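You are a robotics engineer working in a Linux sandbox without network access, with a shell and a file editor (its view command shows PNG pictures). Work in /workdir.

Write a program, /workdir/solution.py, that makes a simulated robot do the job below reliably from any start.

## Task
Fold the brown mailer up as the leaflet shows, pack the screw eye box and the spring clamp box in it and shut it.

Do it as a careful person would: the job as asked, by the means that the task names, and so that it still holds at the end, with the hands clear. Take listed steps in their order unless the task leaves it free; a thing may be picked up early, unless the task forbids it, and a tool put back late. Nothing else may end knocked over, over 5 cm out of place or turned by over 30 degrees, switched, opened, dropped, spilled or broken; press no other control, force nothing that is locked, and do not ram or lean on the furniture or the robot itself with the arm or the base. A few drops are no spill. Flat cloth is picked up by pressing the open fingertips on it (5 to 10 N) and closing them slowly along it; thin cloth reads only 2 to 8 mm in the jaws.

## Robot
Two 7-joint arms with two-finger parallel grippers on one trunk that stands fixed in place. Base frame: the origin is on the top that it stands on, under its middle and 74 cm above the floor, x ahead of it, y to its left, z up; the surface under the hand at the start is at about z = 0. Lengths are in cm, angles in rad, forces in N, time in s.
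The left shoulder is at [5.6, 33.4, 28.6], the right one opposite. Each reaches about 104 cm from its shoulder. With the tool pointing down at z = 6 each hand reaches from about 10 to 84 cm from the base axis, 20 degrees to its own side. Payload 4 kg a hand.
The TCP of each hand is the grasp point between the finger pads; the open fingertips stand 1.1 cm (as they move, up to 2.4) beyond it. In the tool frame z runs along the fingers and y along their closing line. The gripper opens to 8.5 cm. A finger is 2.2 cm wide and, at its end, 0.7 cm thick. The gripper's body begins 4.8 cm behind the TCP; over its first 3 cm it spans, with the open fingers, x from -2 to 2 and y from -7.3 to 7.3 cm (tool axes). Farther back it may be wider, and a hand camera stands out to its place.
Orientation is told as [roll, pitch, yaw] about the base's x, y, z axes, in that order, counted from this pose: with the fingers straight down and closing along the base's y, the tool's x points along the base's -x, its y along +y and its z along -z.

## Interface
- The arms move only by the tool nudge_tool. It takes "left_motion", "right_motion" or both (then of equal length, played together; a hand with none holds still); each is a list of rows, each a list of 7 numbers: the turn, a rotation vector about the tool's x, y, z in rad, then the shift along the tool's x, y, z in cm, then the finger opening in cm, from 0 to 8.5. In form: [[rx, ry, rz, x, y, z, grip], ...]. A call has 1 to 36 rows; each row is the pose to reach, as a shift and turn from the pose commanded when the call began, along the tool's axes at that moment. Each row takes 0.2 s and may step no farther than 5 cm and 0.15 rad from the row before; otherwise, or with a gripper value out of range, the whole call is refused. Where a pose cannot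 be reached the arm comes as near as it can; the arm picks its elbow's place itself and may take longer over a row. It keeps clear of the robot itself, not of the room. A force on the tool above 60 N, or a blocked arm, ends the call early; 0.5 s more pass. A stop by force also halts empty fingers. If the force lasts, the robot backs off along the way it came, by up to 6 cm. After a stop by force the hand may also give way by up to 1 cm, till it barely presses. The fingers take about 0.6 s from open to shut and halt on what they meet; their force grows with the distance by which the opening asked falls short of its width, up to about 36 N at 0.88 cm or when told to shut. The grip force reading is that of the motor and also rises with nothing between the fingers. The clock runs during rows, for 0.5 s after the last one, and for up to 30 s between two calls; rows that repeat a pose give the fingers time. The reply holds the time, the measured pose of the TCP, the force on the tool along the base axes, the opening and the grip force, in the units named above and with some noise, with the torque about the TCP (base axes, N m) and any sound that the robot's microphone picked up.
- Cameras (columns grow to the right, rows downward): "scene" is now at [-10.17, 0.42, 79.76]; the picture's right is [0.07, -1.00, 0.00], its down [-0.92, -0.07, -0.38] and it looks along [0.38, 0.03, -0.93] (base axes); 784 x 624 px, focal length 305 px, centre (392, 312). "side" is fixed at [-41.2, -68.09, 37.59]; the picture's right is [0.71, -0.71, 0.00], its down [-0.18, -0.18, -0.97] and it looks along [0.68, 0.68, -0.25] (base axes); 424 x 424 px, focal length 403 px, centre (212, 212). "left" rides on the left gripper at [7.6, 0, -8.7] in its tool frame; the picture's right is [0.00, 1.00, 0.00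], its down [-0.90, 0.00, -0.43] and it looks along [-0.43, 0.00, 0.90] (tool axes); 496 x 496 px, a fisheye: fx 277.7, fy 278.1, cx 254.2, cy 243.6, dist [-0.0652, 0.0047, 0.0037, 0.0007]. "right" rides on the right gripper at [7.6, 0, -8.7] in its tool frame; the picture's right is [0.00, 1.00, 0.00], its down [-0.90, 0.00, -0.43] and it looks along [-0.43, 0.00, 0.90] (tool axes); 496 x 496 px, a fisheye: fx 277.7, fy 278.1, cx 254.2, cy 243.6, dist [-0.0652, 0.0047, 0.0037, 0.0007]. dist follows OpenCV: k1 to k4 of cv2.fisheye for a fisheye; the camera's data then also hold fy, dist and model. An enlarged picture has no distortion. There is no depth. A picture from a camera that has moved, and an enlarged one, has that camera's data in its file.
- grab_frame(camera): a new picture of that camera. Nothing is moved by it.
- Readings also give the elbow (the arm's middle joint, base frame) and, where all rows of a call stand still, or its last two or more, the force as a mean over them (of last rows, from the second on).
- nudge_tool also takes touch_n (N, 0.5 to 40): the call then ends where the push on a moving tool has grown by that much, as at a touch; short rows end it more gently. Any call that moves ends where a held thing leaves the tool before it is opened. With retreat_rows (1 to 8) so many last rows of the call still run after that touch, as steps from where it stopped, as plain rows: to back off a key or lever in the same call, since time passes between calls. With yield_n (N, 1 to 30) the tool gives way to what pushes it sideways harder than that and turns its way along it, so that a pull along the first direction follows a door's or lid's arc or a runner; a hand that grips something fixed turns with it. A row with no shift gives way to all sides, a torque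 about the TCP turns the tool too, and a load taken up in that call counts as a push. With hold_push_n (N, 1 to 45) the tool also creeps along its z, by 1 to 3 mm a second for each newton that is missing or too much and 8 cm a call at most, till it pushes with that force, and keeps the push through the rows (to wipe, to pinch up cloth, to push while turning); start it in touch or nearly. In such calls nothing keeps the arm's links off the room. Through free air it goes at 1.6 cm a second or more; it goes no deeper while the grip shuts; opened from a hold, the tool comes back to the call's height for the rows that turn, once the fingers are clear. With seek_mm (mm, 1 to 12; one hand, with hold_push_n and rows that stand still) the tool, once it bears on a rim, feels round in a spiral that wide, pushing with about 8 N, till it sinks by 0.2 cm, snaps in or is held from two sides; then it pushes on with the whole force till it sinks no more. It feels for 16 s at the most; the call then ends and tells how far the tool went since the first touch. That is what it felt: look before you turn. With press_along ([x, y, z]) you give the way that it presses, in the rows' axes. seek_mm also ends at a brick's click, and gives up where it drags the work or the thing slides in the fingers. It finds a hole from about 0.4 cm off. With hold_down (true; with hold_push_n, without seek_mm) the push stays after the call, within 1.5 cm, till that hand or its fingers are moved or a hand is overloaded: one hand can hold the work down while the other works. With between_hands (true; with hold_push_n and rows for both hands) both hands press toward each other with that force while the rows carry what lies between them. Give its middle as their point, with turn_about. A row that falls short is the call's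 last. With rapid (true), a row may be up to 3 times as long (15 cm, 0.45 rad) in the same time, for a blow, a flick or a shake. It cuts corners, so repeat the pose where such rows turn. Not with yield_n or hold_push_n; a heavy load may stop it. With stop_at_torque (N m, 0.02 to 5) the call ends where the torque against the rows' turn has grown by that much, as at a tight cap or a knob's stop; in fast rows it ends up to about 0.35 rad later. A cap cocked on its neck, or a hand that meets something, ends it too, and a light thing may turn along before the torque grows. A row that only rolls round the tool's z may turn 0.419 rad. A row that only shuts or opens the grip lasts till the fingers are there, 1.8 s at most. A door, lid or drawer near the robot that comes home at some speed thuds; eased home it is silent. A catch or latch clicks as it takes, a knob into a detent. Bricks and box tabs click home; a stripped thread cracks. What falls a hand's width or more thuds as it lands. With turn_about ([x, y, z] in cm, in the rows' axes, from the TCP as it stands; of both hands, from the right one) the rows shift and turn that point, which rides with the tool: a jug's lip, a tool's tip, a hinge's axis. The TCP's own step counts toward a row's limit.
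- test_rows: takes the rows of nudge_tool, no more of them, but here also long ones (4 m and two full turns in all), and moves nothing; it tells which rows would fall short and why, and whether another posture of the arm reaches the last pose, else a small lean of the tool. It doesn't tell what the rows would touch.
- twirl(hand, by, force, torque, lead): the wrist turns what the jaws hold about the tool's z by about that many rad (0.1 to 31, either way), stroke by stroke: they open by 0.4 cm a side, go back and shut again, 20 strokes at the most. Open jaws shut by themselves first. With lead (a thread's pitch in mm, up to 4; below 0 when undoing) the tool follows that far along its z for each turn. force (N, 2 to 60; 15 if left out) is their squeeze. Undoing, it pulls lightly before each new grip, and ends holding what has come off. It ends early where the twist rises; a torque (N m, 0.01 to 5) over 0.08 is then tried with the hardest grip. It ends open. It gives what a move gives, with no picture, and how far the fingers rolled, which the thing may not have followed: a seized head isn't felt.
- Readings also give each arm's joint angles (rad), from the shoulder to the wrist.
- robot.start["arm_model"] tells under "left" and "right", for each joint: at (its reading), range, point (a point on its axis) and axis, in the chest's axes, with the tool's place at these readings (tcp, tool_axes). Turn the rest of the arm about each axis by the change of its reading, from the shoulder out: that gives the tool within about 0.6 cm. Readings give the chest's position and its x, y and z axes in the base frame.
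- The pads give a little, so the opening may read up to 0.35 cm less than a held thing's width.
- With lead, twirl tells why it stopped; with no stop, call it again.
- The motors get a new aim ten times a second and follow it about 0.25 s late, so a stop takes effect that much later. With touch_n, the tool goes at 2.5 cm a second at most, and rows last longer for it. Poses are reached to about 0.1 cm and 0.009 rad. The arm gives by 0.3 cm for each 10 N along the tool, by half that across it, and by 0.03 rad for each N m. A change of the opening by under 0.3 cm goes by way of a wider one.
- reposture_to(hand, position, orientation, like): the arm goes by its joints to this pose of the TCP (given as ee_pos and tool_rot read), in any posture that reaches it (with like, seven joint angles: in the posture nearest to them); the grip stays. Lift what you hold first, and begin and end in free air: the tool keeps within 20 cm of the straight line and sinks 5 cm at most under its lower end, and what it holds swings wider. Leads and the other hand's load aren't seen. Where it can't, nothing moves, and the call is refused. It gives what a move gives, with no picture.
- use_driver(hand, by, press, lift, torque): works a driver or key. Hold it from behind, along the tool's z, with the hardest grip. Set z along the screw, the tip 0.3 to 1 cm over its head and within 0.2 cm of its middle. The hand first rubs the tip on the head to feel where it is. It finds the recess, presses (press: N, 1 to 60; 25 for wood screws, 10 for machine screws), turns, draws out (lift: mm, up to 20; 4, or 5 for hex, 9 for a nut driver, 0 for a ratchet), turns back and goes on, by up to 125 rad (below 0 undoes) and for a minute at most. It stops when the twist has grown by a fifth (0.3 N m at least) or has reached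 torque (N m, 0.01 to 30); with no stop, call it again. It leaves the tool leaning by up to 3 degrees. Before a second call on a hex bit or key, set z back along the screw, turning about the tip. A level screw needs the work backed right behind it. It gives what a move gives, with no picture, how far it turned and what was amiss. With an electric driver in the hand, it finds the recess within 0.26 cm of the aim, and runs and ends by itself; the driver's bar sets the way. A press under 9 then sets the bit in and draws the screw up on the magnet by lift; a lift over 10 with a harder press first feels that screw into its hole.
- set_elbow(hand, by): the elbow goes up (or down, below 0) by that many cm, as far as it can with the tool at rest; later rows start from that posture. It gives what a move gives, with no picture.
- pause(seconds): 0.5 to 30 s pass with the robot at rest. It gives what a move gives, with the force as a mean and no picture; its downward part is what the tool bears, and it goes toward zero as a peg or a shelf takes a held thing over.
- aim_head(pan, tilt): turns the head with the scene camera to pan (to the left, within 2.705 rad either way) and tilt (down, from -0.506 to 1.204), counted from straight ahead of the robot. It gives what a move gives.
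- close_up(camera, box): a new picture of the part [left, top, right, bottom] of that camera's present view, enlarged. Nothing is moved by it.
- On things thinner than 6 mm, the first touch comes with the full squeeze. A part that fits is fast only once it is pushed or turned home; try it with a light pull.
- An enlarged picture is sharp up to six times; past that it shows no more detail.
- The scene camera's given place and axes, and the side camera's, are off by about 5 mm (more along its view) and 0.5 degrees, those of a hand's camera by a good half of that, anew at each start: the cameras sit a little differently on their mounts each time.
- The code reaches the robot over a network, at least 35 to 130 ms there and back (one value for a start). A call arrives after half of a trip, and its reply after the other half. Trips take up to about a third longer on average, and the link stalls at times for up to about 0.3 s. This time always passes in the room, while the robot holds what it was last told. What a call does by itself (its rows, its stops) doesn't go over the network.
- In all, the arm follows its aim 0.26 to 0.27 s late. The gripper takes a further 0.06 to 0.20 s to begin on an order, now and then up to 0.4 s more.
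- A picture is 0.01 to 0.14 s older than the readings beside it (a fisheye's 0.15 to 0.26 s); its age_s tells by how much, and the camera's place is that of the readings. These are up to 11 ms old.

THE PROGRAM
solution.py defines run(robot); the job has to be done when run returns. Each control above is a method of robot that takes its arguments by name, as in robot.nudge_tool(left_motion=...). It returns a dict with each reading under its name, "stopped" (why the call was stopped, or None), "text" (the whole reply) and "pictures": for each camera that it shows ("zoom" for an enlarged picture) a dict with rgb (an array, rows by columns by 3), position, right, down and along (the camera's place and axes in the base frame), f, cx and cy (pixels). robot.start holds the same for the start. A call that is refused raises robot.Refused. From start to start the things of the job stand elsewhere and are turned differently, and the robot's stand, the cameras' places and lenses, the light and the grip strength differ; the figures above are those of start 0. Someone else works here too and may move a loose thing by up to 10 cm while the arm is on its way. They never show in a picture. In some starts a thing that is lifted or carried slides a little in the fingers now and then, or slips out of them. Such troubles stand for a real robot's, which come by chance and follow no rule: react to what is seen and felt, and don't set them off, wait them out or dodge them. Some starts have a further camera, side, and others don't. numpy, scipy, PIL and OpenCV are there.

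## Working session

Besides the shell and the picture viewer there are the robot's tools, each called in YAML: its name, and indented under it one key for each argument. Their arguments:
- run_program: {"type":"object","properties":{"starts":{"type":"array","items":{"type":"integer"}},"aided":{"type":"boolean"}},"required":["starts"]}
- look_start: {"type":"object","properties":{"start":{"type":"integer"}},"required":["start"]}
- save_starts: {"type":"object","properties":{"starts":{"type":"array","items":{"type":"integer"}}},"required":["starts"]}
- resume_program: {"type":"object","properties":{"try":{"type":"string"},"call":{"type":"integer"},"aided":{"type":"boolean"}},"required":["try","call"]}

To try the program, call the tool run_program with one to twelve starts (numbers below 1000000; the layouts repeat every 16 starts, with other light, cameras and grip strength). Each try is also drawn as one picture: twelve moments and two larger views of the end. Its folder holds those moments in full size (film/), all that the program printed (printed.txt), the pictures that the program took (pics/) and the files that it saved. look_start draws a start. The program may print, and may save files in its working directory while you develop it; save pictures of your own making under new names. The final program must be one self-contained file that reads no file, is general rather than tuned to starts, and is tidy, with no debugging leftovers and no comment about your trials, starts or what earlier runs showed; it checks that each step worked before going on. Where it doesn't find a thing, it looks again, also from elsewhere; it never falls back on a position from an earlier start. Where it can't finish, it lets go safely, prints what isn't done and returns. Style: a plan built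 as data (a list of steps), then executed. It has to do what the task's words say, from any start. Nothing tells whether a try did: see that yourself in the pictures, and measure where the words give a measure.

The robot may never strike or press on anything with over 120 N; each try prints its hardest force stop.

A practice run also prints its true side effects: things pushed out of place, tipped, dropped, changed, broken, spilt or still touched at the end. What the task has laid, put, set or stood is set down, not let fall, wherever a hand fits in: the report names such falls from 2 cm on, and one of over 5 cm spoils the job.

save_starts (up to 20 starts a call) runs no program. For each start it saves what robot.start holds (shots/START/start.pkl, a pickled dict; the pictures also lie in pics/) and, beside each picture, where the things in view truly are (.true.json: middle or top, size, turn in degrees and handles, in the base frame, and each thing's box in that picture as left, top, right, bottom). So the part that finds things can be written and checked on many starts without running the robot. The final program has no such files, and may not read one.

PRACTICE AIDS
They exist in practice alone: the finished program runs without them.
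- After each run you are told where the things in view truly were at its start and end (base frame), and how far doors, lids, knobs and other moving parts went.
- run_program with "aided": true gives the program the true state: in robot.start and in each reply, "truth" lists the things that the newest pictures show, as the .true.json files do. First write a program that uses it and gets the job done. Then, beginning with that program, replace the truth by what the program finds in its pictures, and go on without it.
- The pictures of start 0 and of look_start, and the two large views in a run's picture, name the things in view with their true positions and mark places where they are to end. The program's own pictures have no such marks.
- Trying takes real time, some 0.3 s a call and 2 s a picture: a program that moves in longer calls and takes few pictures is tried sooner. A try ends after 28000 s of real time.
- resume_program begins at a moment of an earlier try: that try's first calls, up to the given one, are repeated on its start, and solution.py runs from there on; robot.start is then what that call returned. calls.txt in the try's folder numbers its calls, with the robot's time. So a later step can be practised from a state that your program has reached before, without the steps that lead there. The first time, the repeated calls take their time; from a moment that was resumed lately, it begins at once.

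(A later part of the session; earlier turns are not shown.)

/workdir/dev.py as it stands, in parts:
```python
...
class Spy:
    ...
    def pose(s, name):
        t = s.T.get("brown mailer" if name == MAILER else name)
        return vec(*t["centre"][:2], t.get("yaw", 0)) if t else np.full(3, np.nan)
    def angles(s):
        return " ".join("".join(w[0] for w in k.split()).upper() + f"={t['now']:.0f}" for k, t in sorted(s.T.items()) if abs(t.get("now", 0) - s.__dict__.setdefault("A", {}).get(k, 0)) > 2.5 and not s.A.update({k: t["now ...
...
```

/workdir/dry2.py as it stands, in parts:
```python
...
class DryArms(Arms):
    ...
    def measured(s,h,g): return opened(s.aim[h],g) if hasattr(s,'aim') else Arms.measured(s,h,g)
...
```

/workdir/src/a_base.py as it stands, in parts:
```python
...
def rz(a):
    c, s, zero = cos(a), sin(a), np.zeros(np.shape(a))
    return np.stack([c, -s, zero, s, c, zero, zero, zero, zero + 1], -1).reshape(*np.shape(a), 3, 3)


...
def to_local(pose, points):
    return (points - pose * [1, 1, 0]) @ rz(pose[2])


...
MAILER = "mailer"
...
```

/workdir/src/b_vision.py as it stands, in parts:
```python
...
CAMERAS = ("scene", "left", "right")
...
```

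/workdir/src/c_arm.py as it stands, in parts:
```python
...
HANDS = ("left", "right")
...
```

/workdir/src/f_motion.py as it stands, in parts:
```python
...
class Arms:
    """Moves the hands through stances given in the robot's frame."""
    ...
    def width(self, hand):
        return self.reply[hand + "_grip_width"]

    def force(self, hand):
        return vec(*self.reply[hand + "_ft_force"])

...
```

```bash
cd /workdir && cat src/f_motion.py; cat y5.py; cat dev.py
```

```text
# ---------------------------------------------------------------- moving

def tcp(s):
    return s.tip - s.axes[:, 2] * finger_reach(s.grip)


def turn_between(a, b):
    return Rotation.from_matrix(a.axes.T @ b.axes).as_rotvec(degrees=True)


def is_near(a, b):
    return norm(a.tip - b.tip) <= 1.5 and norm(turn_between(a, b)) <= 6


def nudge_row(start, s):
    shift = (tcp(s) - tcp(start)) @ start.axes
    return np.r_[np.radians(turn_between(start, s)), shift, np.clip(s.grip, 0, 8.5)].tolist()


def blend(a, b, t):
    return Stance(a.tip + (b.tip - a.tip) * t, a.axes @ turn(turn_between(a, b) * t), a.grip + (b.grip - a.grip) * t)


def to_polar(hand, s, twist_near):
    """A stance as the wrist's bearing and distance from the shoulder, the tip's height, the twist and the lean."""
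    along = s.axes[:, 2]
    lean = unit(np.cross(along, UP)) * np.degrees(np.arccos(np.clip(-along[2], -1, 1)))
    wrist = (s.tip - along * WRIST_TO_TCP - SHOULDER[hand])[:2]
    twist = heading((turn(-lean) @ s.axes)[:, 0]) - heading(wrist)
    return vec(heading(wrist), norm(wrist), s.tip[2], twist_near + wrap(twist - twist_near), *lean[:2])


def from_polar(hand, polar, grip):
    bearing, distance, height, twist, lean_x, lean_y = polar.T
    axes = turn(np.stack([lean_x, lean_y, 0 * height], -1)) @ rz(bearing + twist) @ tool(0)
    tip = SHOULDER[hand] + (distance * rz(bearing)[..., 0].T).T + axes[..., 2] * WRIST_TO_TCP
    tip[..., 2] = height
    return Stance(tip, axes, grip)


class Arms:
    """Moves the hands through stances given in the robot's frame."""

    def __init__(self, robot):
        self.robot, self.reply, self.heard, self.room = robot, robot.start, "", None
        self.aim = {hand: self.measured(hand, np.clip(self.width(hand), 0, 8.5)) for hand in HANDS}

    def width(self, hand):
        return self.reply[hand + "_grip_width"]

    def force(self, hand):
        return vec(*self.reply[hand + "_ft_force"])

    def measured(self, hand, grip):
        axes = Rotation.from_euler("xyz", self.reply[hand + "_tool_rot"]).as_matrix() @ tool(180)
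        return stance(self.reply[hand + "_ee_pos"] + axes[:, 2] * finger_reach(grip), axes, grip)

    def balls(self, hand):
        return Posture(hand, self.aim[hand], vec(*self.reply[hand + "_elbow"])).balls()

    def polar(self, hand):
        last_joint = np.degrees(self.reply[hand + "_joint angles"][6])
        return to_polar(hand, self.aim[hand], last_joint if hand == "right" else -last_joint)

    def settle(self, hand):
        """In free air, takes most of what the hand is off by as a steady error that later moves make up for."""
        now = self.measured(hand, self.aim[hand].grip)
        self.aim[hand] = shifted(now, np.clip(0.4 * (self.aim[hand].tip - now.tip), -0.12, 0.12))

    def wait(self, seconds):
        self.reply = self.robot.pause(seconds=seconds)

    def play(self, paths, pace=4.0, swing=8.0):
        """Goes through the stances, both hands in step, by at most so many cm and degrees a row."""
        def subdivided(goals):
            for last, goal in zip([self.aim, *goals], goals):
                count = int(max(max(norm(tcp(s) - tcp(last[hand])) / pace, norm(turn_between(last[hand], s)) / swing,
                                    abs(s.grip - last[hand].grip) / 2.6) for hand, s in goal.items())) + 1
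                for k in range(1, count + 1):
                    yield {hand: blend(last[hand], s, k / count) for hand, s in goal.items()}

        rows = [{hand: path[min(i, len(path) - 1)] for hand, path in paths.items()}
                for i in range(max(map(len, paths.values())))]
        while rows:
            rows = list(subdivided(rows))
            count, twist = self.safe_stretch(rows[:36])
            rows = rows[self.send(rows[:count], rapid=pace > 5 or swing > 8.5):]
            for hand in paths if twist > 8 else ():
                self.raise_elbow(hand)

    def safe_stretch(self, rows):
        """A hand's twist draws its elbow aside. Gives how many rows may pass till that is seen to, and their twist."""
        twists = {hand: np.maximum.accumulate([abs(turn_between(self.aim[hand], row[hand])[2]) for row in rows])
                  for hand in rows[0]}
        count = min(np.searchsorted(twists[hand], np.clip(1.5 * self.elbow_room(hand), 12, 45)) for hand in twists)
        count = max(count, 1)
        return count, max(twist[count - 1] for twist in twists.values())

    def send(self, rows, **options):
        """Gives the number of rows that were played."""
        motions = {hand + "_motion": [nudge_row(self.aim[hand], row[hand]) for row in rows] for hand in rows[0]}
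        self.reply = self.robot.nudge_tool(**motions, **options)
        text = self.reply["text"]
        self.heard += "".join(re.findall("heard: .*", text))
        self.aim.update(rows[-1])
        if not self.reply["stopped"] and "out of reach" not in text:
            return len(rows)
        stop = re.search(r"stopped in row (\d+)", text)
        played = min(int(stop[1]), len(rows)) if stop else len(rows)
        row, meant = rows[played - 1], {**self.aim, **rows[played - 1]}
        self.aim.update({hand: self.measured(hand, s.grip) for hand, s in (meant if stop else row).items()})
        if "touch_n" in options:
            return played
        if "left the tool" in text:
            self.play({hand: [s] for hand, s in meant.items()}, pace=1)
        elif self.reply["stopped"] or not all(is_near(self.aim[hand], s) for hand, s in row.items()):
            raise Trouble(f"an arm stopped short ({self.reply['stopped'] or 'out of reach'})",
                          {hand: s for hand, s in row.items() if hand + " hand" in text})
        return played

    def lower(self, hand, s, start, end, force):
        """Sinks from one height above this stance to another. Tells whether a touch has ended that early."""
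        self.play({hand: [shifted(s, start * UP)]}, pace=1.5)
        self.send([{hand: shifted(s, z * UP)} for z in np.linspace(start, end, 13)[1:]], touch_n=force)
        return bool(self.reply["stopped"])

    def put_down(self, hand, s):
        """Lowers a load to this stance, or till it touches, and opens the fingers."""
        holding = opened(s, self.aim[hand].grip)
        self.lower(hand, holding, 2.4, -0.2, 6)
        self.play({hand: [opened(self.measured(hand, holding.grip), s.grip)] * 4})

    def press(self, goals, push, yielding=True):
        """Leans on from these stances till each hand pushes with this force; unless yielding, only straight down."""
        give, tolerance = 1 / vec(13, 13, 30), vec(1.8, 1.8, 1.2) + vec(0.02, 0.02, 0.08) * norm(push)
        leans = dict.fromkeys(goals, 0.65 * push * give)
        for _ in range(9):
            self.play({hand: [shifted(s, leans[hand])] * 3 for hand, s in goals.items()}, pace=0.7)
            lack = {hand: (push + self.force(hand)) * [yielding, yielding, 1] for hand in goals}
            if all((abs(lack[hand]) < tolerance).all() for hand in goals):
                return
            for hand in goals:
                in_the_air = norm(self.force(hand)) < 1.5
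                leans[hand] = leans[hand] + np.clip(lack[hand] * give + 0.12 * in_the_air * unit(push), -0.6, 0.6)
        if any(dot(self.force(hand), push) > -0.6 * dot(push, push) for hand in goals):
            raise Trouble("a hand found nothing to press on")

    def route(self, hand, goal, card, loaded):
        """The best of many ways through free air: its least margin beyond that of its ends, and its corners."""
        start, end = self.polar(hand), to_polar(hand, goal, Posture(hand, goal).last_joint)
        routes = []
        for height, distance in itertools.product((8, 15, 25, 33), (None, 27, 44)):
            corners = np.array([start, start, (start + end) / 2, end, end])
            corners[1:4, 2] = np.maximum(corners[1:4, 2], height)
            corners[2, 1] = distance or corners[2, 1]
            routes.append(corners)
        routes, random = np.array(routes), np.random.default_rng(0)
        for spread in (1, 1, 1, 0.6, 0.6, 0.3, 0.3):
            samples = np.linspace(routes[:, :-1], routes[:, 1:], 10, axis=2)
            posture = Posture(hand, from_polar(hand, samples.reshape(-1, 6), max(goal.grip, self.aim[hand].grip)))
            middles, radii = posture.balls()
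            in_room = posture.room_slack(self.room)
            margins = [in_room, ball_gap(middles, radii, *self.balls(OTHER[hand])) + 1.5,
                       (card.query(middles, distance_upper_bound=14)[0] - radii).min(-1)]
            for half in (1, -4) if loaded else ():
                box = posture.stance.tip + half * unit(posture.stance.axes[..., 0] * [1, 1, 0])
                margins += [card.query(box)[0] - 3, self.room.gap(box) - 4, self.room.inset(box) / 2 + 1]
            slack = np.min(margins, 0).reshape(len(routes), -1)
            strides = norm(np.diff(middles.reshape(*slack.shape, -1, 3), axis=1)).max(-1)
            best = ((1 + 8 * np.exp(1.5 - slack[:, 1:] / 1.2)) * strides).sum(1).argmin()
            corners = routes[best]
            if slack[best].min() > min(4, *slack[best, [0, -1]]) - 0.3:
                break
            routes = np.array([corners] * 60)
            changes = random.normal(0, spread * vec(12, 5, 6, 25), (59, 3, 4))
            routes[1:, 1:4, :4] += changes * (random.random((59, 3, 1)) < 0.6)
            routes[:, 1:4, 2] = np.maximum(routes[:, 1:4, 2], 8)
            routes[:, 1:4, 3] = np.clip(routes[:, 1:4, 3], *sorted((start[3], end[3])))
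            routes[:, (1, 3), 3] = start[3], end[3]
        return slack[best].min() - min(slack[best, 0], in_room[-1], 0), corners

    def follow(self, hand, corners, grip, pace):
        """The wrist's twist would draw the elbow aside, so legs that twist go by the joints."""
        self.raise_elbow(hand)
        path = []
        if abs(corners[1] + corners[3] - 2 * corners[2]).max() < 1:
            corners = corners[[0, 1, 3, 4]]
        for i, (a, b) in enumerate(zip(corners, corners[1:])):
            opening = grip if i else self.aim[hand].grip
            if abs(b[3] - a[3]) > 25 or (i == len(corners) - 3 and self.elbow_drift(hand) > 6):
                self.play({hand: path + [from_polar(hand, a, opening)]}, pace, 17)
                for polar in np.linspace(a, b, int(max(abs(b - a) / [70, 18, 18, 400, 14, 14])) + 2)[1:]:
                    self.repose(hand, from_polar(hand, polar, opening))
                path = []
            else:
                size = max(norm(from_polar(hand, b, 0).tip - from_polar(hand, a, 0).tip) / pace, abs(b - a).max() / 17)
                path += [from_polar(hand, polar, opening) for polar in np.linspace(a, b, int(1.1 * size + 1.99))[1:]]
        self.play({hand: path + [from_polar(hand, corners[-1], grip)]}, pace, 17)
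        self.settle(hand)

    def elbow_drift(self, hand):
        return norm(self.reply[hand + "_elbow"] - Posture(hand, self.aim[hand]).elbow)

    def elbow_room(self, hand):
        return self.room.wall_gap(vec(*self.reply[hand + "_elbow"])) - 7

    def repose(self, hand, s):
        """Goes by the joints to the posture that has the elbow up."""
        posture, sign = Posture(hand, s), 1 if hand == "right" else -1
        bearing = heading(posture.wrist - SHOULDER[hand])
        links = np.diff([SHOULDER[hand], posture.elbow, posture.wrist], axis=0) @ rz(bearing)
        upper, fore = np.degrees(np.unwrap(np.arctan2(links[:, 0], links[:, 2])))
        joints = np.radians([sign * bearing, upper, 0, fore - upper,
                             sign * posture.roll, posture.bend, sign * posture.last_joint])
        orientation = Rotation.from_matrix(s.axes @ tool(180)).as_euler("xyz")
        self.reply = self.robot.reposture_to(hand=hand, position=tcp(s).tolist(), orientation=orientation.tolist(),
                                             like=joints.tolist())
        self.aim[hand] = self.measured(hand, s.grip) if self.reply["stopped"] else s
        if "left the tool" in self.reply["text"]:
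            self.repose(hand, s)
        elif self.reply["stopped"]:
            raise Trouble(f"an arm stopped short ({self.reply['stopped']})", {hand: s})

    def raise_elbow(self, hand):
        if self.elbow_drift(hand) > np.clip(self.elbow_room(hand) / 2, 4, 7):
            self.reply = self.robot.set_elbow(hand=hand, by=20)
            self.aim[hand] = self.measured(hand, self.aim[hand].grip)

def run(robot):
    r = Spy(robot); A = Arms(r); A.raise_elbow = lambda h: None; A.elbow_room = lambda h: 99
    steps = cast(side_wall({"front": 87}, -1).steps, "right", -1)
    A.aim["right"] = A.measured("right", 0)
    pose = pose_of(steps[7].paths["right"][-1], A.aim["right"])
    for a, paths, o in steps[8:13]:
        try: A.play({"right": [placed(s, pose) for s in paths["right"]]}, **o)
        except Trouble as e: print(e); break
        finally:
            P = r.pose(MAILER)
            print(to_local(P, A.measured("right", A.width("right")).tip), *[(A.force(h) @ rz(P[2])).round() for h in HANDS], A.width("right"), r.angles(), A.heard)


# ======== dev layer
import pickle, traceback, time, sys
np.set_printoptions(precision=2, suppress=True, linewidth=200)
def LOG(*a):
    with open("log.txt", "a") as f: print(*a, file=f)
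class Spy:
    def __init__(s, robot):
        s.r, s.start, s.Refused, s.n, s.T, s.clock = robot, robot.start, robot.Refused, 0, {}, 0
        s.note(robot.start)
    def note(s, rep):
        s.clock = rep.get("clock", s.clock)
        for t in rep.get("truth") or ():
            k = t["name"].replace("brown mailer ", ""); s.T[k] = t
            if "mailer" not in t["name"] and k not in BOXES and "centre" in t:
                c = s.__dict__.setdefault("C", {}).setdefault(k, t["centre"])
                if 0.15 < norm(np.subtract(c, t["centre"])) < 30: LOG("   MOVED", s.n, k, np.subtract(t["centre"], c)); s.C[k] = t["centre"]
    def __getattr__(s, name):
        def call(**kw):
            try: rep = getattr(s.r, name)(**kw)
            except s.Refused as e: LOG("   REFUSED", s.n, name, e); raise
            s.n += 1; s.note(rep)
            if name in ("nudge_tool", "reposture_to", "set_elbow"):
                for l in rep["text"].split("\n"):
                    if not l.startswith(("clock", "left_", "right_", "chest", "head pan", "left joints", "right joints", "stops so far", "touch", "hardest press")): LOG("   !", s.n, l[:200])
                with open("q.txt", "a") as f:
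                    for h in HANDS: print(int(h == "left"), *rep[h + "_ee_pos"], *rep[h + "_tool_rot"], *rep[h + "_joint angles"], *rep[h + "_elbow"], s.n, file=f)
            return rep
        return call
    def pose(s, name):
        t = s.T.get("brown mailer" if name == MAILER else name)
        return vec(*t["centre"][:2], t.get("yaw", 0)) if t else np.full(3, np.nan)
    def angles(s):
        return " ".join("".join(w[0] for w in k.split()).upper() + f"={t['now']:.0f}" for k, t in sorted(s.T.items()) if abs(t.get("now", 0) - s.__dict__.setdefault("A", {}).get(k, 0)) > 2.5 and not s.A.update({k: t["now"]}))
def spy_on(action):
    plain = getattr(Worker, action)
    def wrapped(w, paths, *a, **kw):
        r = w.robot
        try: return plain(w, paths, *a, **kw)
        except Trouble as e:
            if not hasattr(e, "told"):
                e.told = 1; LOG("TROUBLE", r.n, w.tasks[0].name if w.tasks else "", action, e); w.troubles = getattr(w, "troubles", 0) + 1
                if w.troubles > MAX_TROUBLES: raise KeyboardInterrupt
            raise
        finally:
            f = kw.get("frame") or kw.get("name") or MAILER; true = r.pose(f); P = true if true[0] == true[0] else w.poses[f]; o = []
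            for h in paths or ():
                m = w.arms.measured(h, w.arms.aim[h].grip)
                o.append(f"{h[0].upper()}{to_local(P, m.tip).round(1)} F{(w.arms.force(h) @ rz(P[2])).round().astype(int)} g{w.arms.width(h):.1f}" + (f" gf{w.arms.reply[h + '_gripper_force']:.0f}" if h in w.holds else ""))
            d = w.poses[f] - true; d = np.r_[((d * [1, 1, 0]) @ rz(P[2]))[:2], wrap(d[2]) if f == MAILER else wrap(2 * d[2]) / 2].round(1)
            if action not in ("feel", "leave", "park", "find_edge") or sys.exc_info()[0]: LOG(f"#{r.n} t{r.clock:.0f} {action}", kw["task"].name if action == "finish" else "", *o, f"err{d}" if action in ("look", "drag", "carry") or abs(d * [1, 1, .25]).max() > 0.45 else "", r.angles(), "%d/%d,%.2f" % w.gauge.quality if action in ("look", "see_folded", "set_down", "see_packed") else "")
            if action in ("finish", "take", "drag", "carry"):
                pickle.dump(dict(tasks=[t.name for t in w.tasks], folds=w.folds, poses=w.poses, errors=w.gauge.errors, spread=w.gauge.spread,
                                 holds={h: (x.name, tuple(x.grip), x.pose) for h, x in w.holds.items()}, room=(w.room.sides, w.room.walls, w.room.stand)), open(f"state{r.n}.pkl", "wb"))
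            if action == "finish" and kw["task"].rank >= LAST_RANK and (not w.tasks or w.tasks[0].rank > LAST_RANK) and LAST_RANK < 10: raise KeyboardInterrupt
    setattr(Worker, action, wrapped)
for _a in "look find_edge meet_flap reach park move press wait feel listen take leave finish carry drag set_down see_packed see_folded go_astride feel_down".split(): spy_on(_a)
def ABBR(c): return {"floor": "fl", "front": "FW", "back": "BW", "lid": "L", "flap": "TF"}.get(c) or "LR"[c[1] > 0] + {"front ear": "FE", "back ear": "BE", "wing": "LW", "outer": "OW", "top": "WT", "inner": "IW"}[c[0]]
_pictures, _sight = Worker.pictures, Worker.sight
def _p(w, cams=CAMERAS): w.k = getattr(w, "k", 0) + 1; return [p for p in _pictures(w) if p.camera in cams]
def _s(w, shape, pics):
    r = w.robot; T = {"".join(x[0] for x in k.split()).upper(): t["now"] for k, t in r.T.items() if "now" in t}
    pickle.dump(dict(k=getattr(w, "k", 0), name=shape.name, folds=shape.folds, last=w.poses.get(shape.name), true=r.pose(shape.name), T=T, errors=w.gauge.errors, spread=w.gauge.spread), open(f"look{r.n}{'' if shape.name == MAILER else shape.name[:2]}.pkl", "wb"))
    f = _sight(w, shape, pics)
    if not f: LOG("   unseen", r.n, shape.name, getattr(w.gauge, "quality", ""))
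    elif f[1].folds:
        bad = [f"{ABBR(c)} {a:.0f}/{T[ABBR(c)]:.0f}" for c, a in f[1].folds.items() if abs(a - T.get(ABBR(c), a)) > 9]
        if bad: LOG("   seen/true", *bad)
    return f
Worker.pictures, Worker.sight = _p, _s
if STATE:
    import base64
    S = pickle.loads(base64.b64decode(STATE))
    def _survey(w):
        r = w.room = w.arms.room = Room.__new__(Room); r.snags = []; r.ground = np.moveaxis(np.indices((*r.SIZE[:2], 1))[..., 0], 0, -1) + r.LOW
        r.sides, r.walls, st = S["room"]; r.find_stand = lambda b: st[0] if isinstance(st, tuple) else st; r.map_out(None)
        w.tasks = [t for t in JOB if t.name in S["tasks"] or (t.rank > 8 and "shut the lid" in S["tasks"])]; w.folds, w.poses, w.gauge.errors, w.gauge.spread = S["folds"], S["poses"], S["errors"], S["spread"]
        w.holds = {h: Hold(n, Stance(*g), p) for h, (n, g, p) in S["holds"].items()}; w.card = Shape(MAILER, w.folds)
    def _resume(w): _survey(w); w.stand_clear(); w.take_stock()
    Worker.survey = _resume
_run = run
def run(robot):
    r = Spy(robot)
    try: _run(r)
    except KeyboardInterrupt: pass
    except Exception: LOG(traceback.format_exc()); print("CRASH")
    r.A = {}; LOG("END", r.n, r.clock, round(time.process_time()), r.angles())
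```

```bash
cd /workdir && cat src/e_planner.py; ls runs | tail -12; ls runs/086_start500020; sed -n '495,610p' runs/086_start500020/calls.txt | cut -c1-170
```

```text
# ---------------------------------------------------------------- planning

def penalty(slack):
    """The cost of a margin, counted in cells of carrying."""
    return np.where(slack <= -2, np.inf, 40 * np.exp(-np.clip(slack, -2, 20)))


def key_stances(steps):
    """The stances of both hands wherever one of them has moved on noticeably."""
    now = {}
    for _, paths, _ in steps:
        for i in range(max(map(len, paths.values()), default=0)):
            moved = {hand: s for hand, path in paths.items() for s in path[i:i + 1] if hand not in now
                     or norm(s.tip - now[hand].tip) + 20 * abs(s.axes - now[hand].axes).max() > 4}
            if moved:
                now.update(moved)
                yield list(moved), dict(now)


def box_discs(pose):
    return to_world(pose, [(-2.3, 0, 0), (2.3, 0, 0)])


class Planner:
    """Chooses where the mailer lies for each stage, which hand does what, and how it gets there.

    A state is a cell of a grid of poses and a grasp: none, or the work hand and side of a held mailer.
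    """
    GRASPS = [None] + list(itertools.product(HANDS, (1, -1)))
    CELL = vec(2, 2, 10)
    TAKE, LEAVE, START_CARRY, START_DRAG, DRAG, CLEAR_AWAY, SQUEEZE_OUT = 14, 4, 3, 25, 4, 30, 150
    BOX_RADIUS, AWKWARD_GRIP, LEANS = 4.2, 20, range(0, 50, 8)

    def __init__(self, room, poses, tasks, folds):
        self.room, self.poses, self.tasks, self.folds = room, dict(poses), tasks, folds
        self.loose = [task.choices[0]["name"] for task in tasks if task.stage is pack]
        start = poses[MAILER]
        self.low = vec(*np.minimum([4, -52], start[:2] - start[:2] % self.CELL[:2]), -180) + start % self.CELL
        high = vec(*np.maximum(52, start[:2] + 1), self.low[2] + 355)
        axes = [np.arange(*span) for span in zip(self.low, high, self.CELL)]
        self.size = tuple(map(len, axes))
        self.grid = pose_grid(*axes)
        # However tight its place looks, the mailer lies there and can be moved out of it.
        self.toll_limit = np.where(norm(wrap(self.grid - start) / self.CELL) < 1.5, self.SQUEEZE_OUT, np.inf)
        self.solved, self.holding = {}, {}

    def cell(self, poses):
        index = np.rint((poses - self.low) / self.CELL).astype(int).T
        return np.ravel_multi_index(index, self.size, mode=("clip", "clip", "wrap"))

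    def arm_cost(self, steps, poses, cost):
        """Adds the cost of the arms' margins in these steps, at each of the poses."""
        cost, keys, alive = cost.copy(), list(key_stances(steps)), cost < np.inf
        cost[alive] += in_batches(lambda some: penalty(self.arm_slack(keys, some)).sum(0), poses[alive], 8000)
        return cost

    def arm_slack(self, keys, poses):
        """The least margins of the left arm, of the right arm and between them."""
        slack, twists = np.full((3, len(poses)), 20.0), np.zeros((2, len(poses)))
        alive = np.arange(len(poses))
        for moved, stances in keys:
            if not len(alive):
                break
            postures = {hand: Posture(hand, placed(s, poses[alive])) for hand, s in stances.items()}
            margins = {}
            for hand in moved:
                row, posture = HANDS.index(hand), postures[hand]
                wound_through = abs(posture.last_joint - twists[row, alive]) > 180
                margins[row] = posture.room_slack(self.room) - 99 * wound_through
                twists[row, alive] = posture.last_joint
            if len(postures) == 2:
                a, b = postures.values()
                margins[2] = ball_gap(a.limbs, a.limb_radii, b.limbs, b.limb_radii) * 1.5 - 1.5
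            for row, margin in margins.items():
                slack[row, alive] = np.minimum(slack[row, alive], margin)
            alive = alive[slack[:, alive].min(0) > -2]
        return slack

    def card_cost(self, points, supports, cost):
        """Adds the cost of the card's margins: to the room, to the table's edge and to the loose boxes."""
        def crowding(poses):
            world = to_world(poses, points)
            low = world[:, points[:, 2] < 2.5]
            total = penalty(self.room.gap(world, card=True).min(1)) - np.minimum(self.room.inset(low).min(1), 0)
            for name in self.loose:
                gap = np.min([norm(low - disc).min(1) for disc in box_discs(self.poses[name])], 0)
                total += (gap < self.BOX_RADIUS + 0.5) * self.CLEAR_AWAY / 3
            return total

        cost = cost + penalty(self.room.inset(to_world(self.grid, supports)).min(1))
        cost[cost < np.inf] += in_batches(crowding, self.grid[cost < np.inf])
        return cost

    def hold_costs(self, high):
        """For each grasp, the arm's cost of holding the wall and of taking or leaving it."""
        if high not in self.holding:
            on_table = np.where(self.room.inset(self.grid * [1, 1, 0]) > 3, 0, np.inf)
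            self.holding[high] = [np.array([self.arm_cost(cast(steps, *grasp), self.grid, on_table)
                                            for grasp in self.GRASPS[1:]])
                                  for steps in ([step("take", hold=wall_grip(high))], take_wall(high, 70))]
        return self.holding[high]

    def clutter(self, name):
        """What stands up from the table round a box: the card and the other box."""
        card = to_world(self.poses[MAILER], Shape(MAILER, self.folds).cloud)
        boxes = [to_world(self.poses[other], Shape(other, {}).cloud) for other in self.loose if other != name]
        return cKDTree(np.vstack([card[card[:, 2] > 1], *boxes]))

    def cheapest(self, name, options):
        """Of ways to handle a loose box, each a cost and steps: the least cost, margins included, and its index."""
        pose, clutter, costs = self.poses[name], self.clutter(name), []
        for cost, steps in options:
            balls = [Posture(hand, s).balls() for hand, s in self.world_stances(steps, pose)]
            gap = min((clutter.query(middles)[0] - radii).min() for middles, radii in balls)
            costs.append(self.arm_cost(steps, pose[None], vec(cost + penalty(1 + 4 * gap)))[0])
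        return min(costs), np.argmin(costs)

    def best_grip(self, name, hand, leans):
        """The cost of the cheapest grip on a loose box where it lies, and that grip."""
        ways = list(itertools.product(leans, (0, 180)))
        cost, best = self.cheapest(name, [(lean / 10, cast(pick_box(name, box_grip(name, lean, end), 9), hand))
                                          for lean, end in ways])
        return cost, box_grip(name, *ways[best])

    def draw_out(self, name):
        """Steps that slide a box out of a place where it cannot be gripped."""
        options = []
        for way in range(0, 360, 30):
            end = to_world(self.poses[name], [(7 * cos(way), 7 * sin(way), 1)])[0]
            free = min(self.room.gap(end), self.room.inset(end), self.clutter(name).query(end)[0], 14)
            options += [(norm(end - vec(25, 0, 0)) - 8 * free, cast(slide_box(name, way, camera, lean), hand))
                        for camera, lean, hand in itertools.product(range(0, 360, 90), (0, 15, 30), HANDS)]
        cost, best = self.cheapest(name, options)
        if cost == np.inf:
            raise Trouble(f"the {name} is out of reach")
        return self.make_way(options[best][1], self.poses[name]) + options[best][1]

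    def fetch_cost(self, hand, name, lean, **_):
        direct = self.best_grip(name, hand, [lean])[0] + penalty(norm(self.grid[:, :2] - self.poses[name][:2]) - 20)
        return direct, self.best_grip(name, hand, self.LEANS)[0] + self.CLEAR_AWAY

    def solve(self, tasks, folds):
        """The cost to finish from every state, the ways to go on, and the costs of moving between states."""
        key = tuple(task.name for task in tasks)
        if not tasks:
            return np.zeros((len(self.GRASPS), len(self.grid))), None, None, None
        if key in self.solved:
            return self.solved[key]
        floor, high = level(PANELS["floor"].outline, 0), self.is_filled(tasks)
        held_level = {**folds, "floor": 0, "back": folds["back"] + 4} if folds.get("floor") else folds
        lying = self.card_cost(card_points(folds, held_level), floor, np.zeros(len(self.grid)))
        value, ways = np.full((len(self.GRASPS), len(self.grid)), np.inf), []
        for task in (task for task in tasks if task.rank == tasks[0].rank):
            for choice, hand in itertools.product(task.choices, HANDS):
                stage = task.stage(folds, **choice)
                steps = cast(stage.steps, hand, choice["side"])
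                holding = cast([step("take", hold=wall_grip(high))], hand, choice["side"]) * stage.held_before
                cost = self.arm_cost(holding + steps, self.grid, np.where(lying < np.inf, 0, np.inf))
                pressed = [path[0].tip for action, paths, _ in steps if action == "press" for path in paths.values()]
                cost = self.card_cost(stage.sweep, [*floor, *pressed], cost)
                if task.stage is pack:
                    cost += np.minimum(*self.fetch_cost(hand, **choice))
                grasp = self.GRASPS.index((hand, choice["side"]))
                before, after = grasp * stage.held_before, grasp * stage.held_after
                cost += self.solve([other for other in tasks if other is not task], stage.folds)[0][after]
                value[before] = np.minimum(value[before], cost)
                ways.append((cost, before, after, task, choice, hand, stage._replace(steps=steps)))
        hold, regrip = self.hold_costs(high)
        regrip = regrip + (0 if folds and folds.get("lid", 0) < 30 else np.inf)
        toll = np.vstack([np.full(len(self.grid), np.inf if folds else self.DRAG), 1 + hold / 4])
        toll += np.minimum(lying / 4, self.toll_limit)
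        self.solved[key] = self.spread(value, toll, regrip), ways, toll, regrip
        return self.solved[key]

    @staticmethod
    def is_filled(tasks):
        return sum(task.stage is pack for task in tasks) < len(BOXES)

    def spread(self, value, toll, regrip):
        cross = ndimage.generate_binary_structure(3, 1)[None]
        while True:
            beside = ndimage.minimum_filter(np.pad(value.reshape(-1, *self.size), [(0, 0)] * 3 + [(1, 1)], "wrap"),
                                            footprint=cross, mode="nearest")[..., 1:-1]
            better = np.minimum(value, beside.reshape(value.shape) + toll)
            better[0] = np.minimum(better[0], (better[1:] + regrip).min(0) + self.TAKE)
            better[1:] = np.minimum(better[1:], better[0] + regrip + self.LEAVE)
            if (better == value).all():
                return value
            value = better

    def straighten(self, path, toll):
        """Drops the corners of a path of poses where the straight line is no tighter."""
        line = np.linspace(path[0], path[-1], len(path))
        if len(path) < 4 or toll[self.cell(line)].sum() < 1.15 * toll[self.cell(np.array(path))].sum():
            return [path[-1]]
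        corner = 1 + np.argmax(norm((path - line) / self.CELL)[1:-1])
        return self.straighten(path[:corner + 1], toll) + self.straighten(path[corner:], toll)

    def plan(self):
        """The steps that finish the job, or else those that must come before it can be planned."""
        for name in self.loose:
            if min(self.best_grip(name, hand, self.LEANS)[0] for hand in HANDS) > self.AWKWARD_GRIP:
                return self.draw_out(name)
        tasks, folds, pose, held = self.tasks, self.folds, self.poses[MAILER], 0
        steps, path, swept, clearing = [], [pose], [], []
        if self.solve(tasks, folds)[0][held, self.cell(pose)] == np.inf:
            raise Trouble("the arms cannot work on the mailer where it lies")
        while tasks:
            value, ways, toll, regrip = self.solve(tasks, folds)
            cell, high = self.cell(pose), self.is_filled(tasks)
            saved = 1e-6 if len(path) > 1 else self.START_CARRY if folds else self.START_DRAG
            moves = [(way[0][cell] - saved, "work", way) for way in ways if way[1] == held]
            moves += [(value[held, self.cell(pose + shift)] + toll[held, cell], "shift", shift)
                      for shift in (*np.diag(self.CELL), *np.diag(-self.CELL))]
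            moves += [(value[0, cell] + regrip[held - 1, cell] + self.LEAVE, "regrip", 0)] if held else [
                (value[i + 1, cell] + cost + self.TAKE, "regrip", i + 1) for i, cost in enumerate(regrip[:, cell])]
            _, kind, detail = min(moves, key=lambda move: move[0])
            swept.append(to_world(pose, card_points(folds)))
            if kind == "shift":
                pose = pose + detail
                path.append(pose)
                continue
            if len(path) > 1:
                steps += self.transport(path, toll[held], self.GRASPS[held], high)
                path = [pose]
            if kind == "regrip":
                new = cast(leave_wall(high) if held else take_wall(high, folds["front"]), *self.GRASPS[held or detail])
                steps += new if held else self.make_way(new, pose) + new
                held = detail
            else:
                _, _, held, task, choice, hand, stage = detail
                new = stage.steps
                if task.stage is pack:
                    clearing += self.clear_away(hand, choice, cell, np.vstack(swept))
                    name = choice["name"]
                    pick = cast(pick_box(name, self.best_grip(name, hand, [choice["lean"]])[1], 4), hand)
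                    steps += self.make_way(new, pose, self.world_stances(pick, self.poses[name])) + pick
                steps += new + [step("finish", task=task, folds=stage.folds)]
                swept.append(to_world(pose, stage.sweep))
                tasks, folds = [other for other in tasks if other is not task], stage.folds
            swept += [Posture(hand, s).balls()[0] for hand, s in self.world_stances(new, pose)]
        return clearing + steps

    @staticmethod
    def world_stances(steps, pose):
        return [(hand, placed(stances[hand], pose)) for moved, stances in key_stances(steps) for hand in moved]

    def make_way(self, steps, pose, more=()):
        """Parks the hand that these steps leave idle."""
        busy = [*more, *self.world_stances(steps, pose)]
        return [step("park", hand=OTHER[busy[0][0]], clear_of=[s for _, s in busy])]

    def transport(self, path, toll, grasp, high):
        corners = self.straighten(path, toll)
        if grasp is None:
            return [step("drag", goal=corner) for corner in corners]
        grips = [placed(mirrored(wall_grip(high), grasp[1]), pose) for pose in path]
        return [step("park", hand=grasp[0], clear_of=grips), step("carry", corners=[path[0], *corners])]

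    def clear_away(self, hand, choice, cell, swept):
        """Steps that first set a box aside, if it lies in the mailer's way or cannot be packed from where it is."""
        name, swept = choice["name"], cKDTree(swept[swept[:, 2] < 4] * [1, 1, 0])
        direct, indirect = self.fetch_cost(hand, **choice)
        if direct[cell] <= indirect and swept.query(box_discs(self.poses[name]))[0].min() > self.BOX_RADIUS:
            return []
        grip, width = self.best_grip(name, hand, self.LEANS)[1], BOXES[name][1]
        pick, spots = cast(pick_box(name, grip, 4), hand), self.grid * [1, 1, 0]
        cost = penalty(self.room.inset(spots) - 5) + penalty(self.room.gap(spots) / 3 - 2)
        cost += penalty(swept.query(spots)[0] - 6) + penalty(norm(spots - spots[cell]) - 20)
        cost += norm(spots[:, :2] - self.poses[name][:2]) / 6 + abs(wrap(self.grid[:, 2] - self.poses[name][2])) / 60
        for other in set(self.loose) - {name}:
            cost += penalty(norm(spots[:, :2] - self.poses[other][:2]) - 13)
        cost = self.arm_cost(pick, self.grid, cost)
        later_picks = [cast(pick_box(name, box_grip(name, choice["lean"], end), 9), hand) for end in (0, 180)]
        cost = np.min([self.arm_cost(steps, self.grid, cost) for steps in later_picks], 0)
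        if cost.min() == np.inf:
            raise Trouble(f"there is no free place for the {name}")
        spot = self.grid[cost.argmin()]
        down = placed(grip, spot)
        put = cast([step("reach", work=above(down, 4), frame=None),
                    step("set_down", work=[above(down, 4), opened(down, width + 2)], frame=None),
                    step("move", work=above(opened(down, width + 2), 6), frame=None)], hand)
        way = self.make_way(put, vec(0, 0, 0), self.world_stances(pick, self.poses[name]))
        self.poses[name] = spot
        return way + pick + put

082_start351
083_start351
084_start351
085_start351
086_start500020
086_start500021
086_start500022
086_start500023
086_start500024
086_start500025
086_start500026
086_start500027
calls.txt
film
film.png
pics
printed.txt
solution.py
495 831.6 s nudge_tool
496 833.3 s nudge_tool
497 835.1 s nudge_tool
498 837.7 s nudge_tool
499 839.1 s set_elbow
500 843.5 s nudge_tool
501 847.2 s nudge_tool
502 850.0 s nudge_tool
503 852.0 s pause
504 853.6 s nudge_tool
505 853.7 s grab_frame
506 853.8 s grab_frame
507 853.9 s grab_frame
508 855.4 s nudge_tool
509 857.0 s nudge_tool
510 857.2 s grab_frame
511 857.3 s grab_frame
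512 857.4 s grab_frame
513 859.5 s nudge_tool
514 864.9 s nudge_tool
515 866.3 s nudge_tool
516 867.5 s nudge_tool
517 868.7 s nudge_tool
518 869.9 s nudge_tool
519 871.1 s nudge_tool
520 872.4 s nudge_tool
521 873.5 s nudge_tool
522 874.7 s nudge_tool
523 875.9 s nudge_tool
524 877.9 s set_elbow
525 880.0 s nudge_tool
526 881.9 s nudge_tool
527 883.8 s nudge_tool
528 885.5 s nudge_tool
529 885.6 s grab_frame
530 885.7 s grab_frame
531 885.8 s grab_frame
532 890.5 s nudge_tool
533 892.3 s nudge_tool
534 892.4 s grab_frame
535 892.5 s grab_frame
536 892.6 s grab_frame
537 894.6 s nudge_tool
538 900.8 s nudge_tool
539 902.2 s nudge_tool
540 903.4 s nudge_tool
541 904.6 s nudge_tool
542 905.8 s nudge_tool
543 907.0 s nudge_tool
544 908.2 s nudge_tool
545 909.4 s nudge_tool
546 910.6 s nudge_tool
547 911.8 s nudge_tool
548 914.2 s nudge_tool
549 916.6 s nudge_tool
550 918.6 s nudge_tool
551 919.8 s nudge_tool
552 921.0 s nudge_tool
553 922.2 s nudge_tool
554 924.2 s pause
555 926.2 s nudge_tool
556 928.4 s nudge_tool
557 929.8 s nudge_tool
558 932.2 s nudge_tool
559 932.3 s grab_frame
560 932.4 s grab_frame
561 932.6 s grab_frame
562 936.7 s nudge_tool
563 938.9 s nudge_tool
564 940.5 s nudge_tool
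565 941.3 s nudge_tool
566 944.1 s reposture_to
567 947.9 s reposture_to
568 948.7 s nudge_tool
569 950.2 s nudge_tool
570 950.3 s grab_frame
571 950.4 s grab_frame
572 950.5 s grab_frame
573 952.5 s nudge_tool
574 958.5 s nudge_tool
575 959.9 s nudge_tool
576 961.0 s nudge_tool
577 963.4 s nudge_tool
578 966.2 s nudge_tool
579 968.0 s nudge_tool
580 968.8 s nudge_tool
581 969.7 s set_elbow
582 971.7 s nudge_tool
583 973.7 s nudge_tool
584 975.0 s set_elbow
585 975.8 s nudge_tool
586 980.7 s reposture_to
587 981.5 s nudge_tool
588 982.8 s nudge_tool
589 982.8 s grab_frame
590 982.9 s grab_frame
591 983.0 s grab_frame
592 986.6 s nudge_tool
593 989.1 s nudge_tool
594 989.2 s grab_frame
595 989.3 s grab_frame
596 989.4 s grab_frame
597 991.4 s nudge_tool
598 997.0 s nudge_tool
599 998.4 s nudge_tool
600 999.6 s nudge_tool
601 1002.0 s nudge_tool
602 1004.8 s nudge_tool
603 1006.6 s nudge_tool
604 1007.6 s nudge_tool
605 1008.6 s nudge_tool
606 1009.4 s nudge_tool
607 1010.2 s nudge_tool
608 1011.1 s set_elbow
609 1013.3 s nudge_tool
610 1014.5 s set_elbow
```

```bash
cd /workdir && cat > y6.py <<'EOF'

def run(robot):
    r = Spy(robot); A = Arms(r)
    for c in CAMERAS: r.grab_frame(camera=c)
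    P = r.pose(MAILER)
    print(P, r.angles())
    for h in HANDS:
        m = A.measured(h, A.width(h))
        print(h, to_local(P, m.tip), (A.force(h) @ rz(P[2])).round(), A.width(h), np.degrees(r.start[h + "_joint angles"]).round())
        print((rz(-P[2]) @ m.axes).round(2).tolist())
EOF
X=y6.py ./mk 10 6
```

```text
02:19:15
```

resume_program:
  try: "086_start500020"
  call: 513
  aided: true

```text
start 500020: the program ran to its end; ended at 860 s after 3 calls; force stops 0; side effects: parcel back is still touched; picture: runs/087_start500020/film.png
truly, at the start (base frame, cm): brown mailer middle [10.4, 14.2, 0.2], turned -93.0 degrees; screw eye box middle [21.9, 37.4, 1.0], turned -122.0 degrees; brown mailer inside top [10.8, 14.2, 0.3], turned -93.0 degrees; spring clamp box middle [24.9, -23.0, 0.9], turned -160.0 degrees; leaflet middle [45.1, -1.4, 13.3], turned -100.0 degrees; brown mailer tuck flap middle [34.1, 12.9, 0.2], turned to -0.0 degrees (shut 90.0, open 0.0); brown mailer right lid wing middle [26.0, 3.1, 0.2], turned to 0.0 degrees (shut 90.0, open 0.0); brown mailer lid middle [26.5, 13.3, 0.2], turned to -0.0 degrees (shut 90.0, open 0.0); brown mailer right back ear middle [17.8, 2.4, 0.2], turned to 0.0 degrees (shut 90.0, open 0.0); brown mailer back wall middle [18.5, 13.7, 0.2], turned to -0.0 degrees (shut 90.0, open 0.0); brown mailer left lid wing middle [27.2, 23.5, 0.2], turned to 0.0 degrees (shut 90.0, open 0.0); brown mailer right outer wall middle [9.7, 2.1, 0.2], turned to -0.0 degrees (shut 90.0, open 0.0); brown mailer right wall top middle [9.5, -1.0, 0.2], turned to 0.0 degrees (shut 90.0, open 0.0); brown mailer left back ear middle [19.0, 25.1, 0.2], turned to 0.0 degrees (shut 90.0, open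 0.0); brown mailer right inner wall middle [9.4, -4.0, 0.2], turned to 0.0 degrees (shut 90.0, open 0.0)
truly, at the end (base frame, cm): brown mailer middle [20.6, 4.3, 0.2], turned 88.0 degrees; screw eye box middle [20.0, 1.0, 1.3], turned 176.0 degrees; brown mailer inside top [20.2, 4.3, 0.3], turned 88.0 degrees; spring clamp box middle [20.1, 7.4, 1.2], turned -3.0 degrees; brown mailer back wall middle [15.2, 4.4, 2.9], turned to 91.4 degrees (shut 90.0, open 0.0); brown mailer lid middle [20.0, 4.3, 8.0], turned to 61.5 degrees (shut 90.0, open 0.0); brown mailer tuck flap middle [26.9, 4.1, 11.0], turned to 13.4 degrees (shut 90.0, open 0.0); brown mailer left back ear middle [17.4, -4.6, 2.7], turned to 89.5 degrees (shut 90.0, open 0.0); brown mailer right back ear middle [17.8, 13.4, 2.7], turned to 89.5 degrees (shut 90.0, open 0.0); brown mailer left inner wall middle [20.3, -4.4, 3.1], turned to 98.4 degrees (shut 90.0, open 0.0); brown mailer left lid wing middle [20.7, -4.0, 6.3], turned to 88.0 degrees (shut 90.0, open 0.0); brown mailer left wall top middle [20.3, -4.7, 5.7], turned to 80.8 degrees (shut 90.0, open 0.0); brown mailer left outer wall middle [20.3, -5.1, 2.9], turned to 89.6 degrees (shut 90.0, open 0.0); brown mailer right inner wall middle [20.8, 12.9, 3.0], turned to 94.9 degrees (shut 90.0, open 0.0); brown mailer right lid wing middle [21.2, 12.5, 6.3], turned to 88.0 degrees (shut 90.0, open 0.0); brown mailer right wall top middle [20.8, 13.3, 5.7], turned to 84.3 degrees (shut 90.0, open 0.0)
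truly, parts that move: brown mailer tuck flap turns from 90 (shut) to 0 (open) degrees: -0 at the start, -4.6 to 109.6 on the way, 13.4 at the end; brown mailer right lid wing turns from 90 (shut) to 0 (open) degrees: 0 at the start, 0 to 90.5 on the way, 88 at the end; brown mailer lid turns from 90 (shut) to 0 (open) degrees: -0 at the start, -4.2 to 84.3 on the way, 61.5 at the end; brown mailer right back ear turns from 90 (shut) to 0 (open) degrees: 0 at the start, -70.1 to 157.5 on the way, 89.5 at the end; brown mailer back wall turns from 90 (shut) to 0 (open) degrees: -0 at the start, -0 to 160 on the way, 91.4 at the end; brown mailer left lid wing turns from 90 (shut) to 0 (open) degrees: 0 at the start, -0.2 to 89.4 on the way, 88 at the end; brown mailer right outer wall turns from 90 (shut) to 0 (open) degrees: -0 at the start, -0.1 to 90.4 on the way, 89.5 at the end; brown mailer right wall top turns from 90 (shut) to 0 (open) degrees: 0 at the start, -0.2 to 89.2 on the way, 84.3 at the end
[20.6  4.3 88. ] BW=91 LBE=90 LIW=98 LLW=88 LOW=90 LWT=81 L=62 RBE=90 RIW=95 RLW=88 RWT=84 TF=13
left [  2.96 -12.31  14.43] [-0. -0.  0.] 0.0 [ 32.  10.  -9. 129.  -8.  25. -30.]
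[[0.0, -0.97, -0.24], [-0.98, 0.04, -0.17], [0.18, 0.24, -0.95]]
right [-0.45  6.69  3.24] [-0. -0. -0.] 8.51 [ 81.  31.   3. 134.   7.   1. -87.]
[[0.01, -0.97, 0.24], [-1.0, -0.02, -0.07], [0.07, -0.24, -0.97]]
```

resume_program:
  try: "086_start500020"
  call: 514
  aided: true

```text
start 500020: the program ran to its end; ended at 865 s after 3 calls; force stops 0; side effects: parcel front is still touched; parcel back is still touched; parcel flap is still touched; picture: runs/088_start500020/film.png
truly, at the start (base frame, cm): brown mailer middle [10.4, 14.2, 0.2], turned -93.0 degrees; screw eye box middle [21.9, 37.4, 1.0], turned -122.0 degrees; brown mailer inside top [10.8, 14.2, 0.3], turned -93.0 degrees; spring clamp box middle [24.9, -23.0, 0.9], turned -160.0 degrees; leaflet middle [45.1, -1.4, 13.3], turned -100.0 degrees; brown mailer tuck flap middle [34.1, 12.9, 0.2], turned to -0.0 degrees (shut 90.0, open 0.0); brown mailer right lid wing middle [26.0, 3.1, 0.2], turned to 0.0 degrees (shut 90.0, open 0.0); brown mailer lid middle [26.5, 13.3, 0.2], turned to -0.0 degrees (shut 90.0, open 0.0); brown mailer right back ear middle [17.8, 2.4, 0.2], turned to 0.0 degrees (shut 90.0, open 0.0); brown mailer back wall middle [18.5, 13.7, 0.2], turned to -0.0 degrees (shut 90.0, open 0.0); brown mailer left lid wing middle [27.2, 23.5, 0.2], turned to 0.0 degrees (shut 90.0, open 0.0); brown mailer right outer wall middle [9.7, 2.1, 0.2], turned to -0.0 degrees (shut 90.0, open 0.0); brown mailer right wall top middle [9.5, -1.0, 0.2], turned to 0.0 degrees (shut 90.0, open 0.0); brown mailer left back ear middle [19.0, 25.1, 0.2], turned to 0.0 degrees (shut 90.0, open 0.0); brown mailer right inner wall middle [9.4, -4.0, 0.2],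 turned to 0.0 degrees (shut 90.0, open 0.0)
truly, at the end (base frame, cm): brown mailer middle [20.3, 4.2, 0.6], turned 89.0 degrees; screw eye box middle [19.7, 0.9, 1.7], turned 177.0 degrees; spring clamp box middle [19.8, 7.3, 1.6], turned -2.0 degrees; brown mailer back wall middle [14.8, 4.3, 2.9], turned to 91.4 degrees (shut 90.0, open 0.0); brown mailer tuck flap middle [24.0, 4.1, 10.4], turned to 96.9 degrees (shut 90.0, open 0.0); brown mailer front wall middle [25.5, 4.1, 3.7], turned to 91.4 degrees (shut 90.0, open 0.0); brown mailer lid middle [18.7, 4.2, 9.0], turned to 52.6 degrees (shut 90.0, open 0.0); brown mailer right lid wing middle [20.2, 12.5, 7.6], turned to 87.7 degrees (shut 90.0, open 0.0); brown mailer right wall top middle [20.1, 13.2, 6.1], turned to 84.3 degrees (shut 90.0, open 0.0); brown mailer right inner wall middle [20.3, 12.8, 3.4], turned to 94.9 degrees (shut 90.0, open 0.0); brown mailer right outer wall middle [20.3, 13.5, 3.3], turned to 89.5 degrees (shut 90.0, open 0.0); brown mailer left inner wall middle [20.0, -4.4, 3.5], turned to 98.4 degrees (shut 90.0, open 0.0); brown mailer left lid wing middle [19.9, -4.1, 7.6], turned to 87.7 degrees (shut 90.0, open 0.0); brown mailer left wall top middle [19.8, -4.8, 6.1], turned to 80.8 degrees (shut 90.0, open 0.0); brown mailer left outer wall middle [20.0, -5.2, 3.3], turned to 89.6 degrees (shut 90.0, open 0.0); leaflet middle [45.1, -1.4, 13.3], turned -100.0 degrees
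truly, parts that move: brown mailer tuck flap turns from 90 (shut) to 0 (open) degrees: -0 at the start, -0 to 96.9 on the way, 96.9 at the end; brown mailer right lid wing turns from 90 (shut) to 0 (open) degrees: 0 at the start, 0 to 88 on the way, 87.7 at the end; brown mailer lid turns from 90 (shut) to 0 (open) degrees: -0 at the start, -0 to 61.5 on the way, 52.6 at the end; brown mailer right back ear turns from 90 (shut) to 0 (open) degrees: 0 at the start, 0 to 0 on the way, 0 at the end; brown mailer back wall turns from 90 (shut) to 0 (open) degrees: -0 at the start, -0 to 91.4 on the way, 91.4 at the end; brown mailer left lid wing turns from 90 (shut) to 0 (open) degrees: 0 at the start, 0 to 88 on the way, 87.7 at the end; brown mailer right outer wall turns from 90 (shut) to 0 (open) degrees: -0 at the start, -0 to 89.5 on the way, 89.5 at the end; brown mailer right wall top turns from 90 (shut) to 0 (open) degrees: 0 at the start, 0 to 84.3 on the way, 84.3 at the end
[20.3  4.2 89. ] BW=91 FW=91 LIW=98 LLW=88 LOW=90 LWT=81 L=53 RIW=95 RLW=88 ROW=90 RWT=84 TF=97
left [ 2.57 -6.1   6.31] [ 2. -8.  3.] 0.0 [ 22.  25. -21. 133. -15.  18. -25.]
[[-0.01, -0.97, -0.25], [-1.0, -0.01, 0.06], [-0.06, 0.25, -0.97]]
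right [-0.33  6.73  3.24] [-2.  6.  1.] 8.51 [ 82.  31.   3. 134.   7.   0. -87.]
[[-0.0, -0.97, 0.24], [-1.0, -0.01, -0.07], [0.07, -0.24, -0.97]]
```

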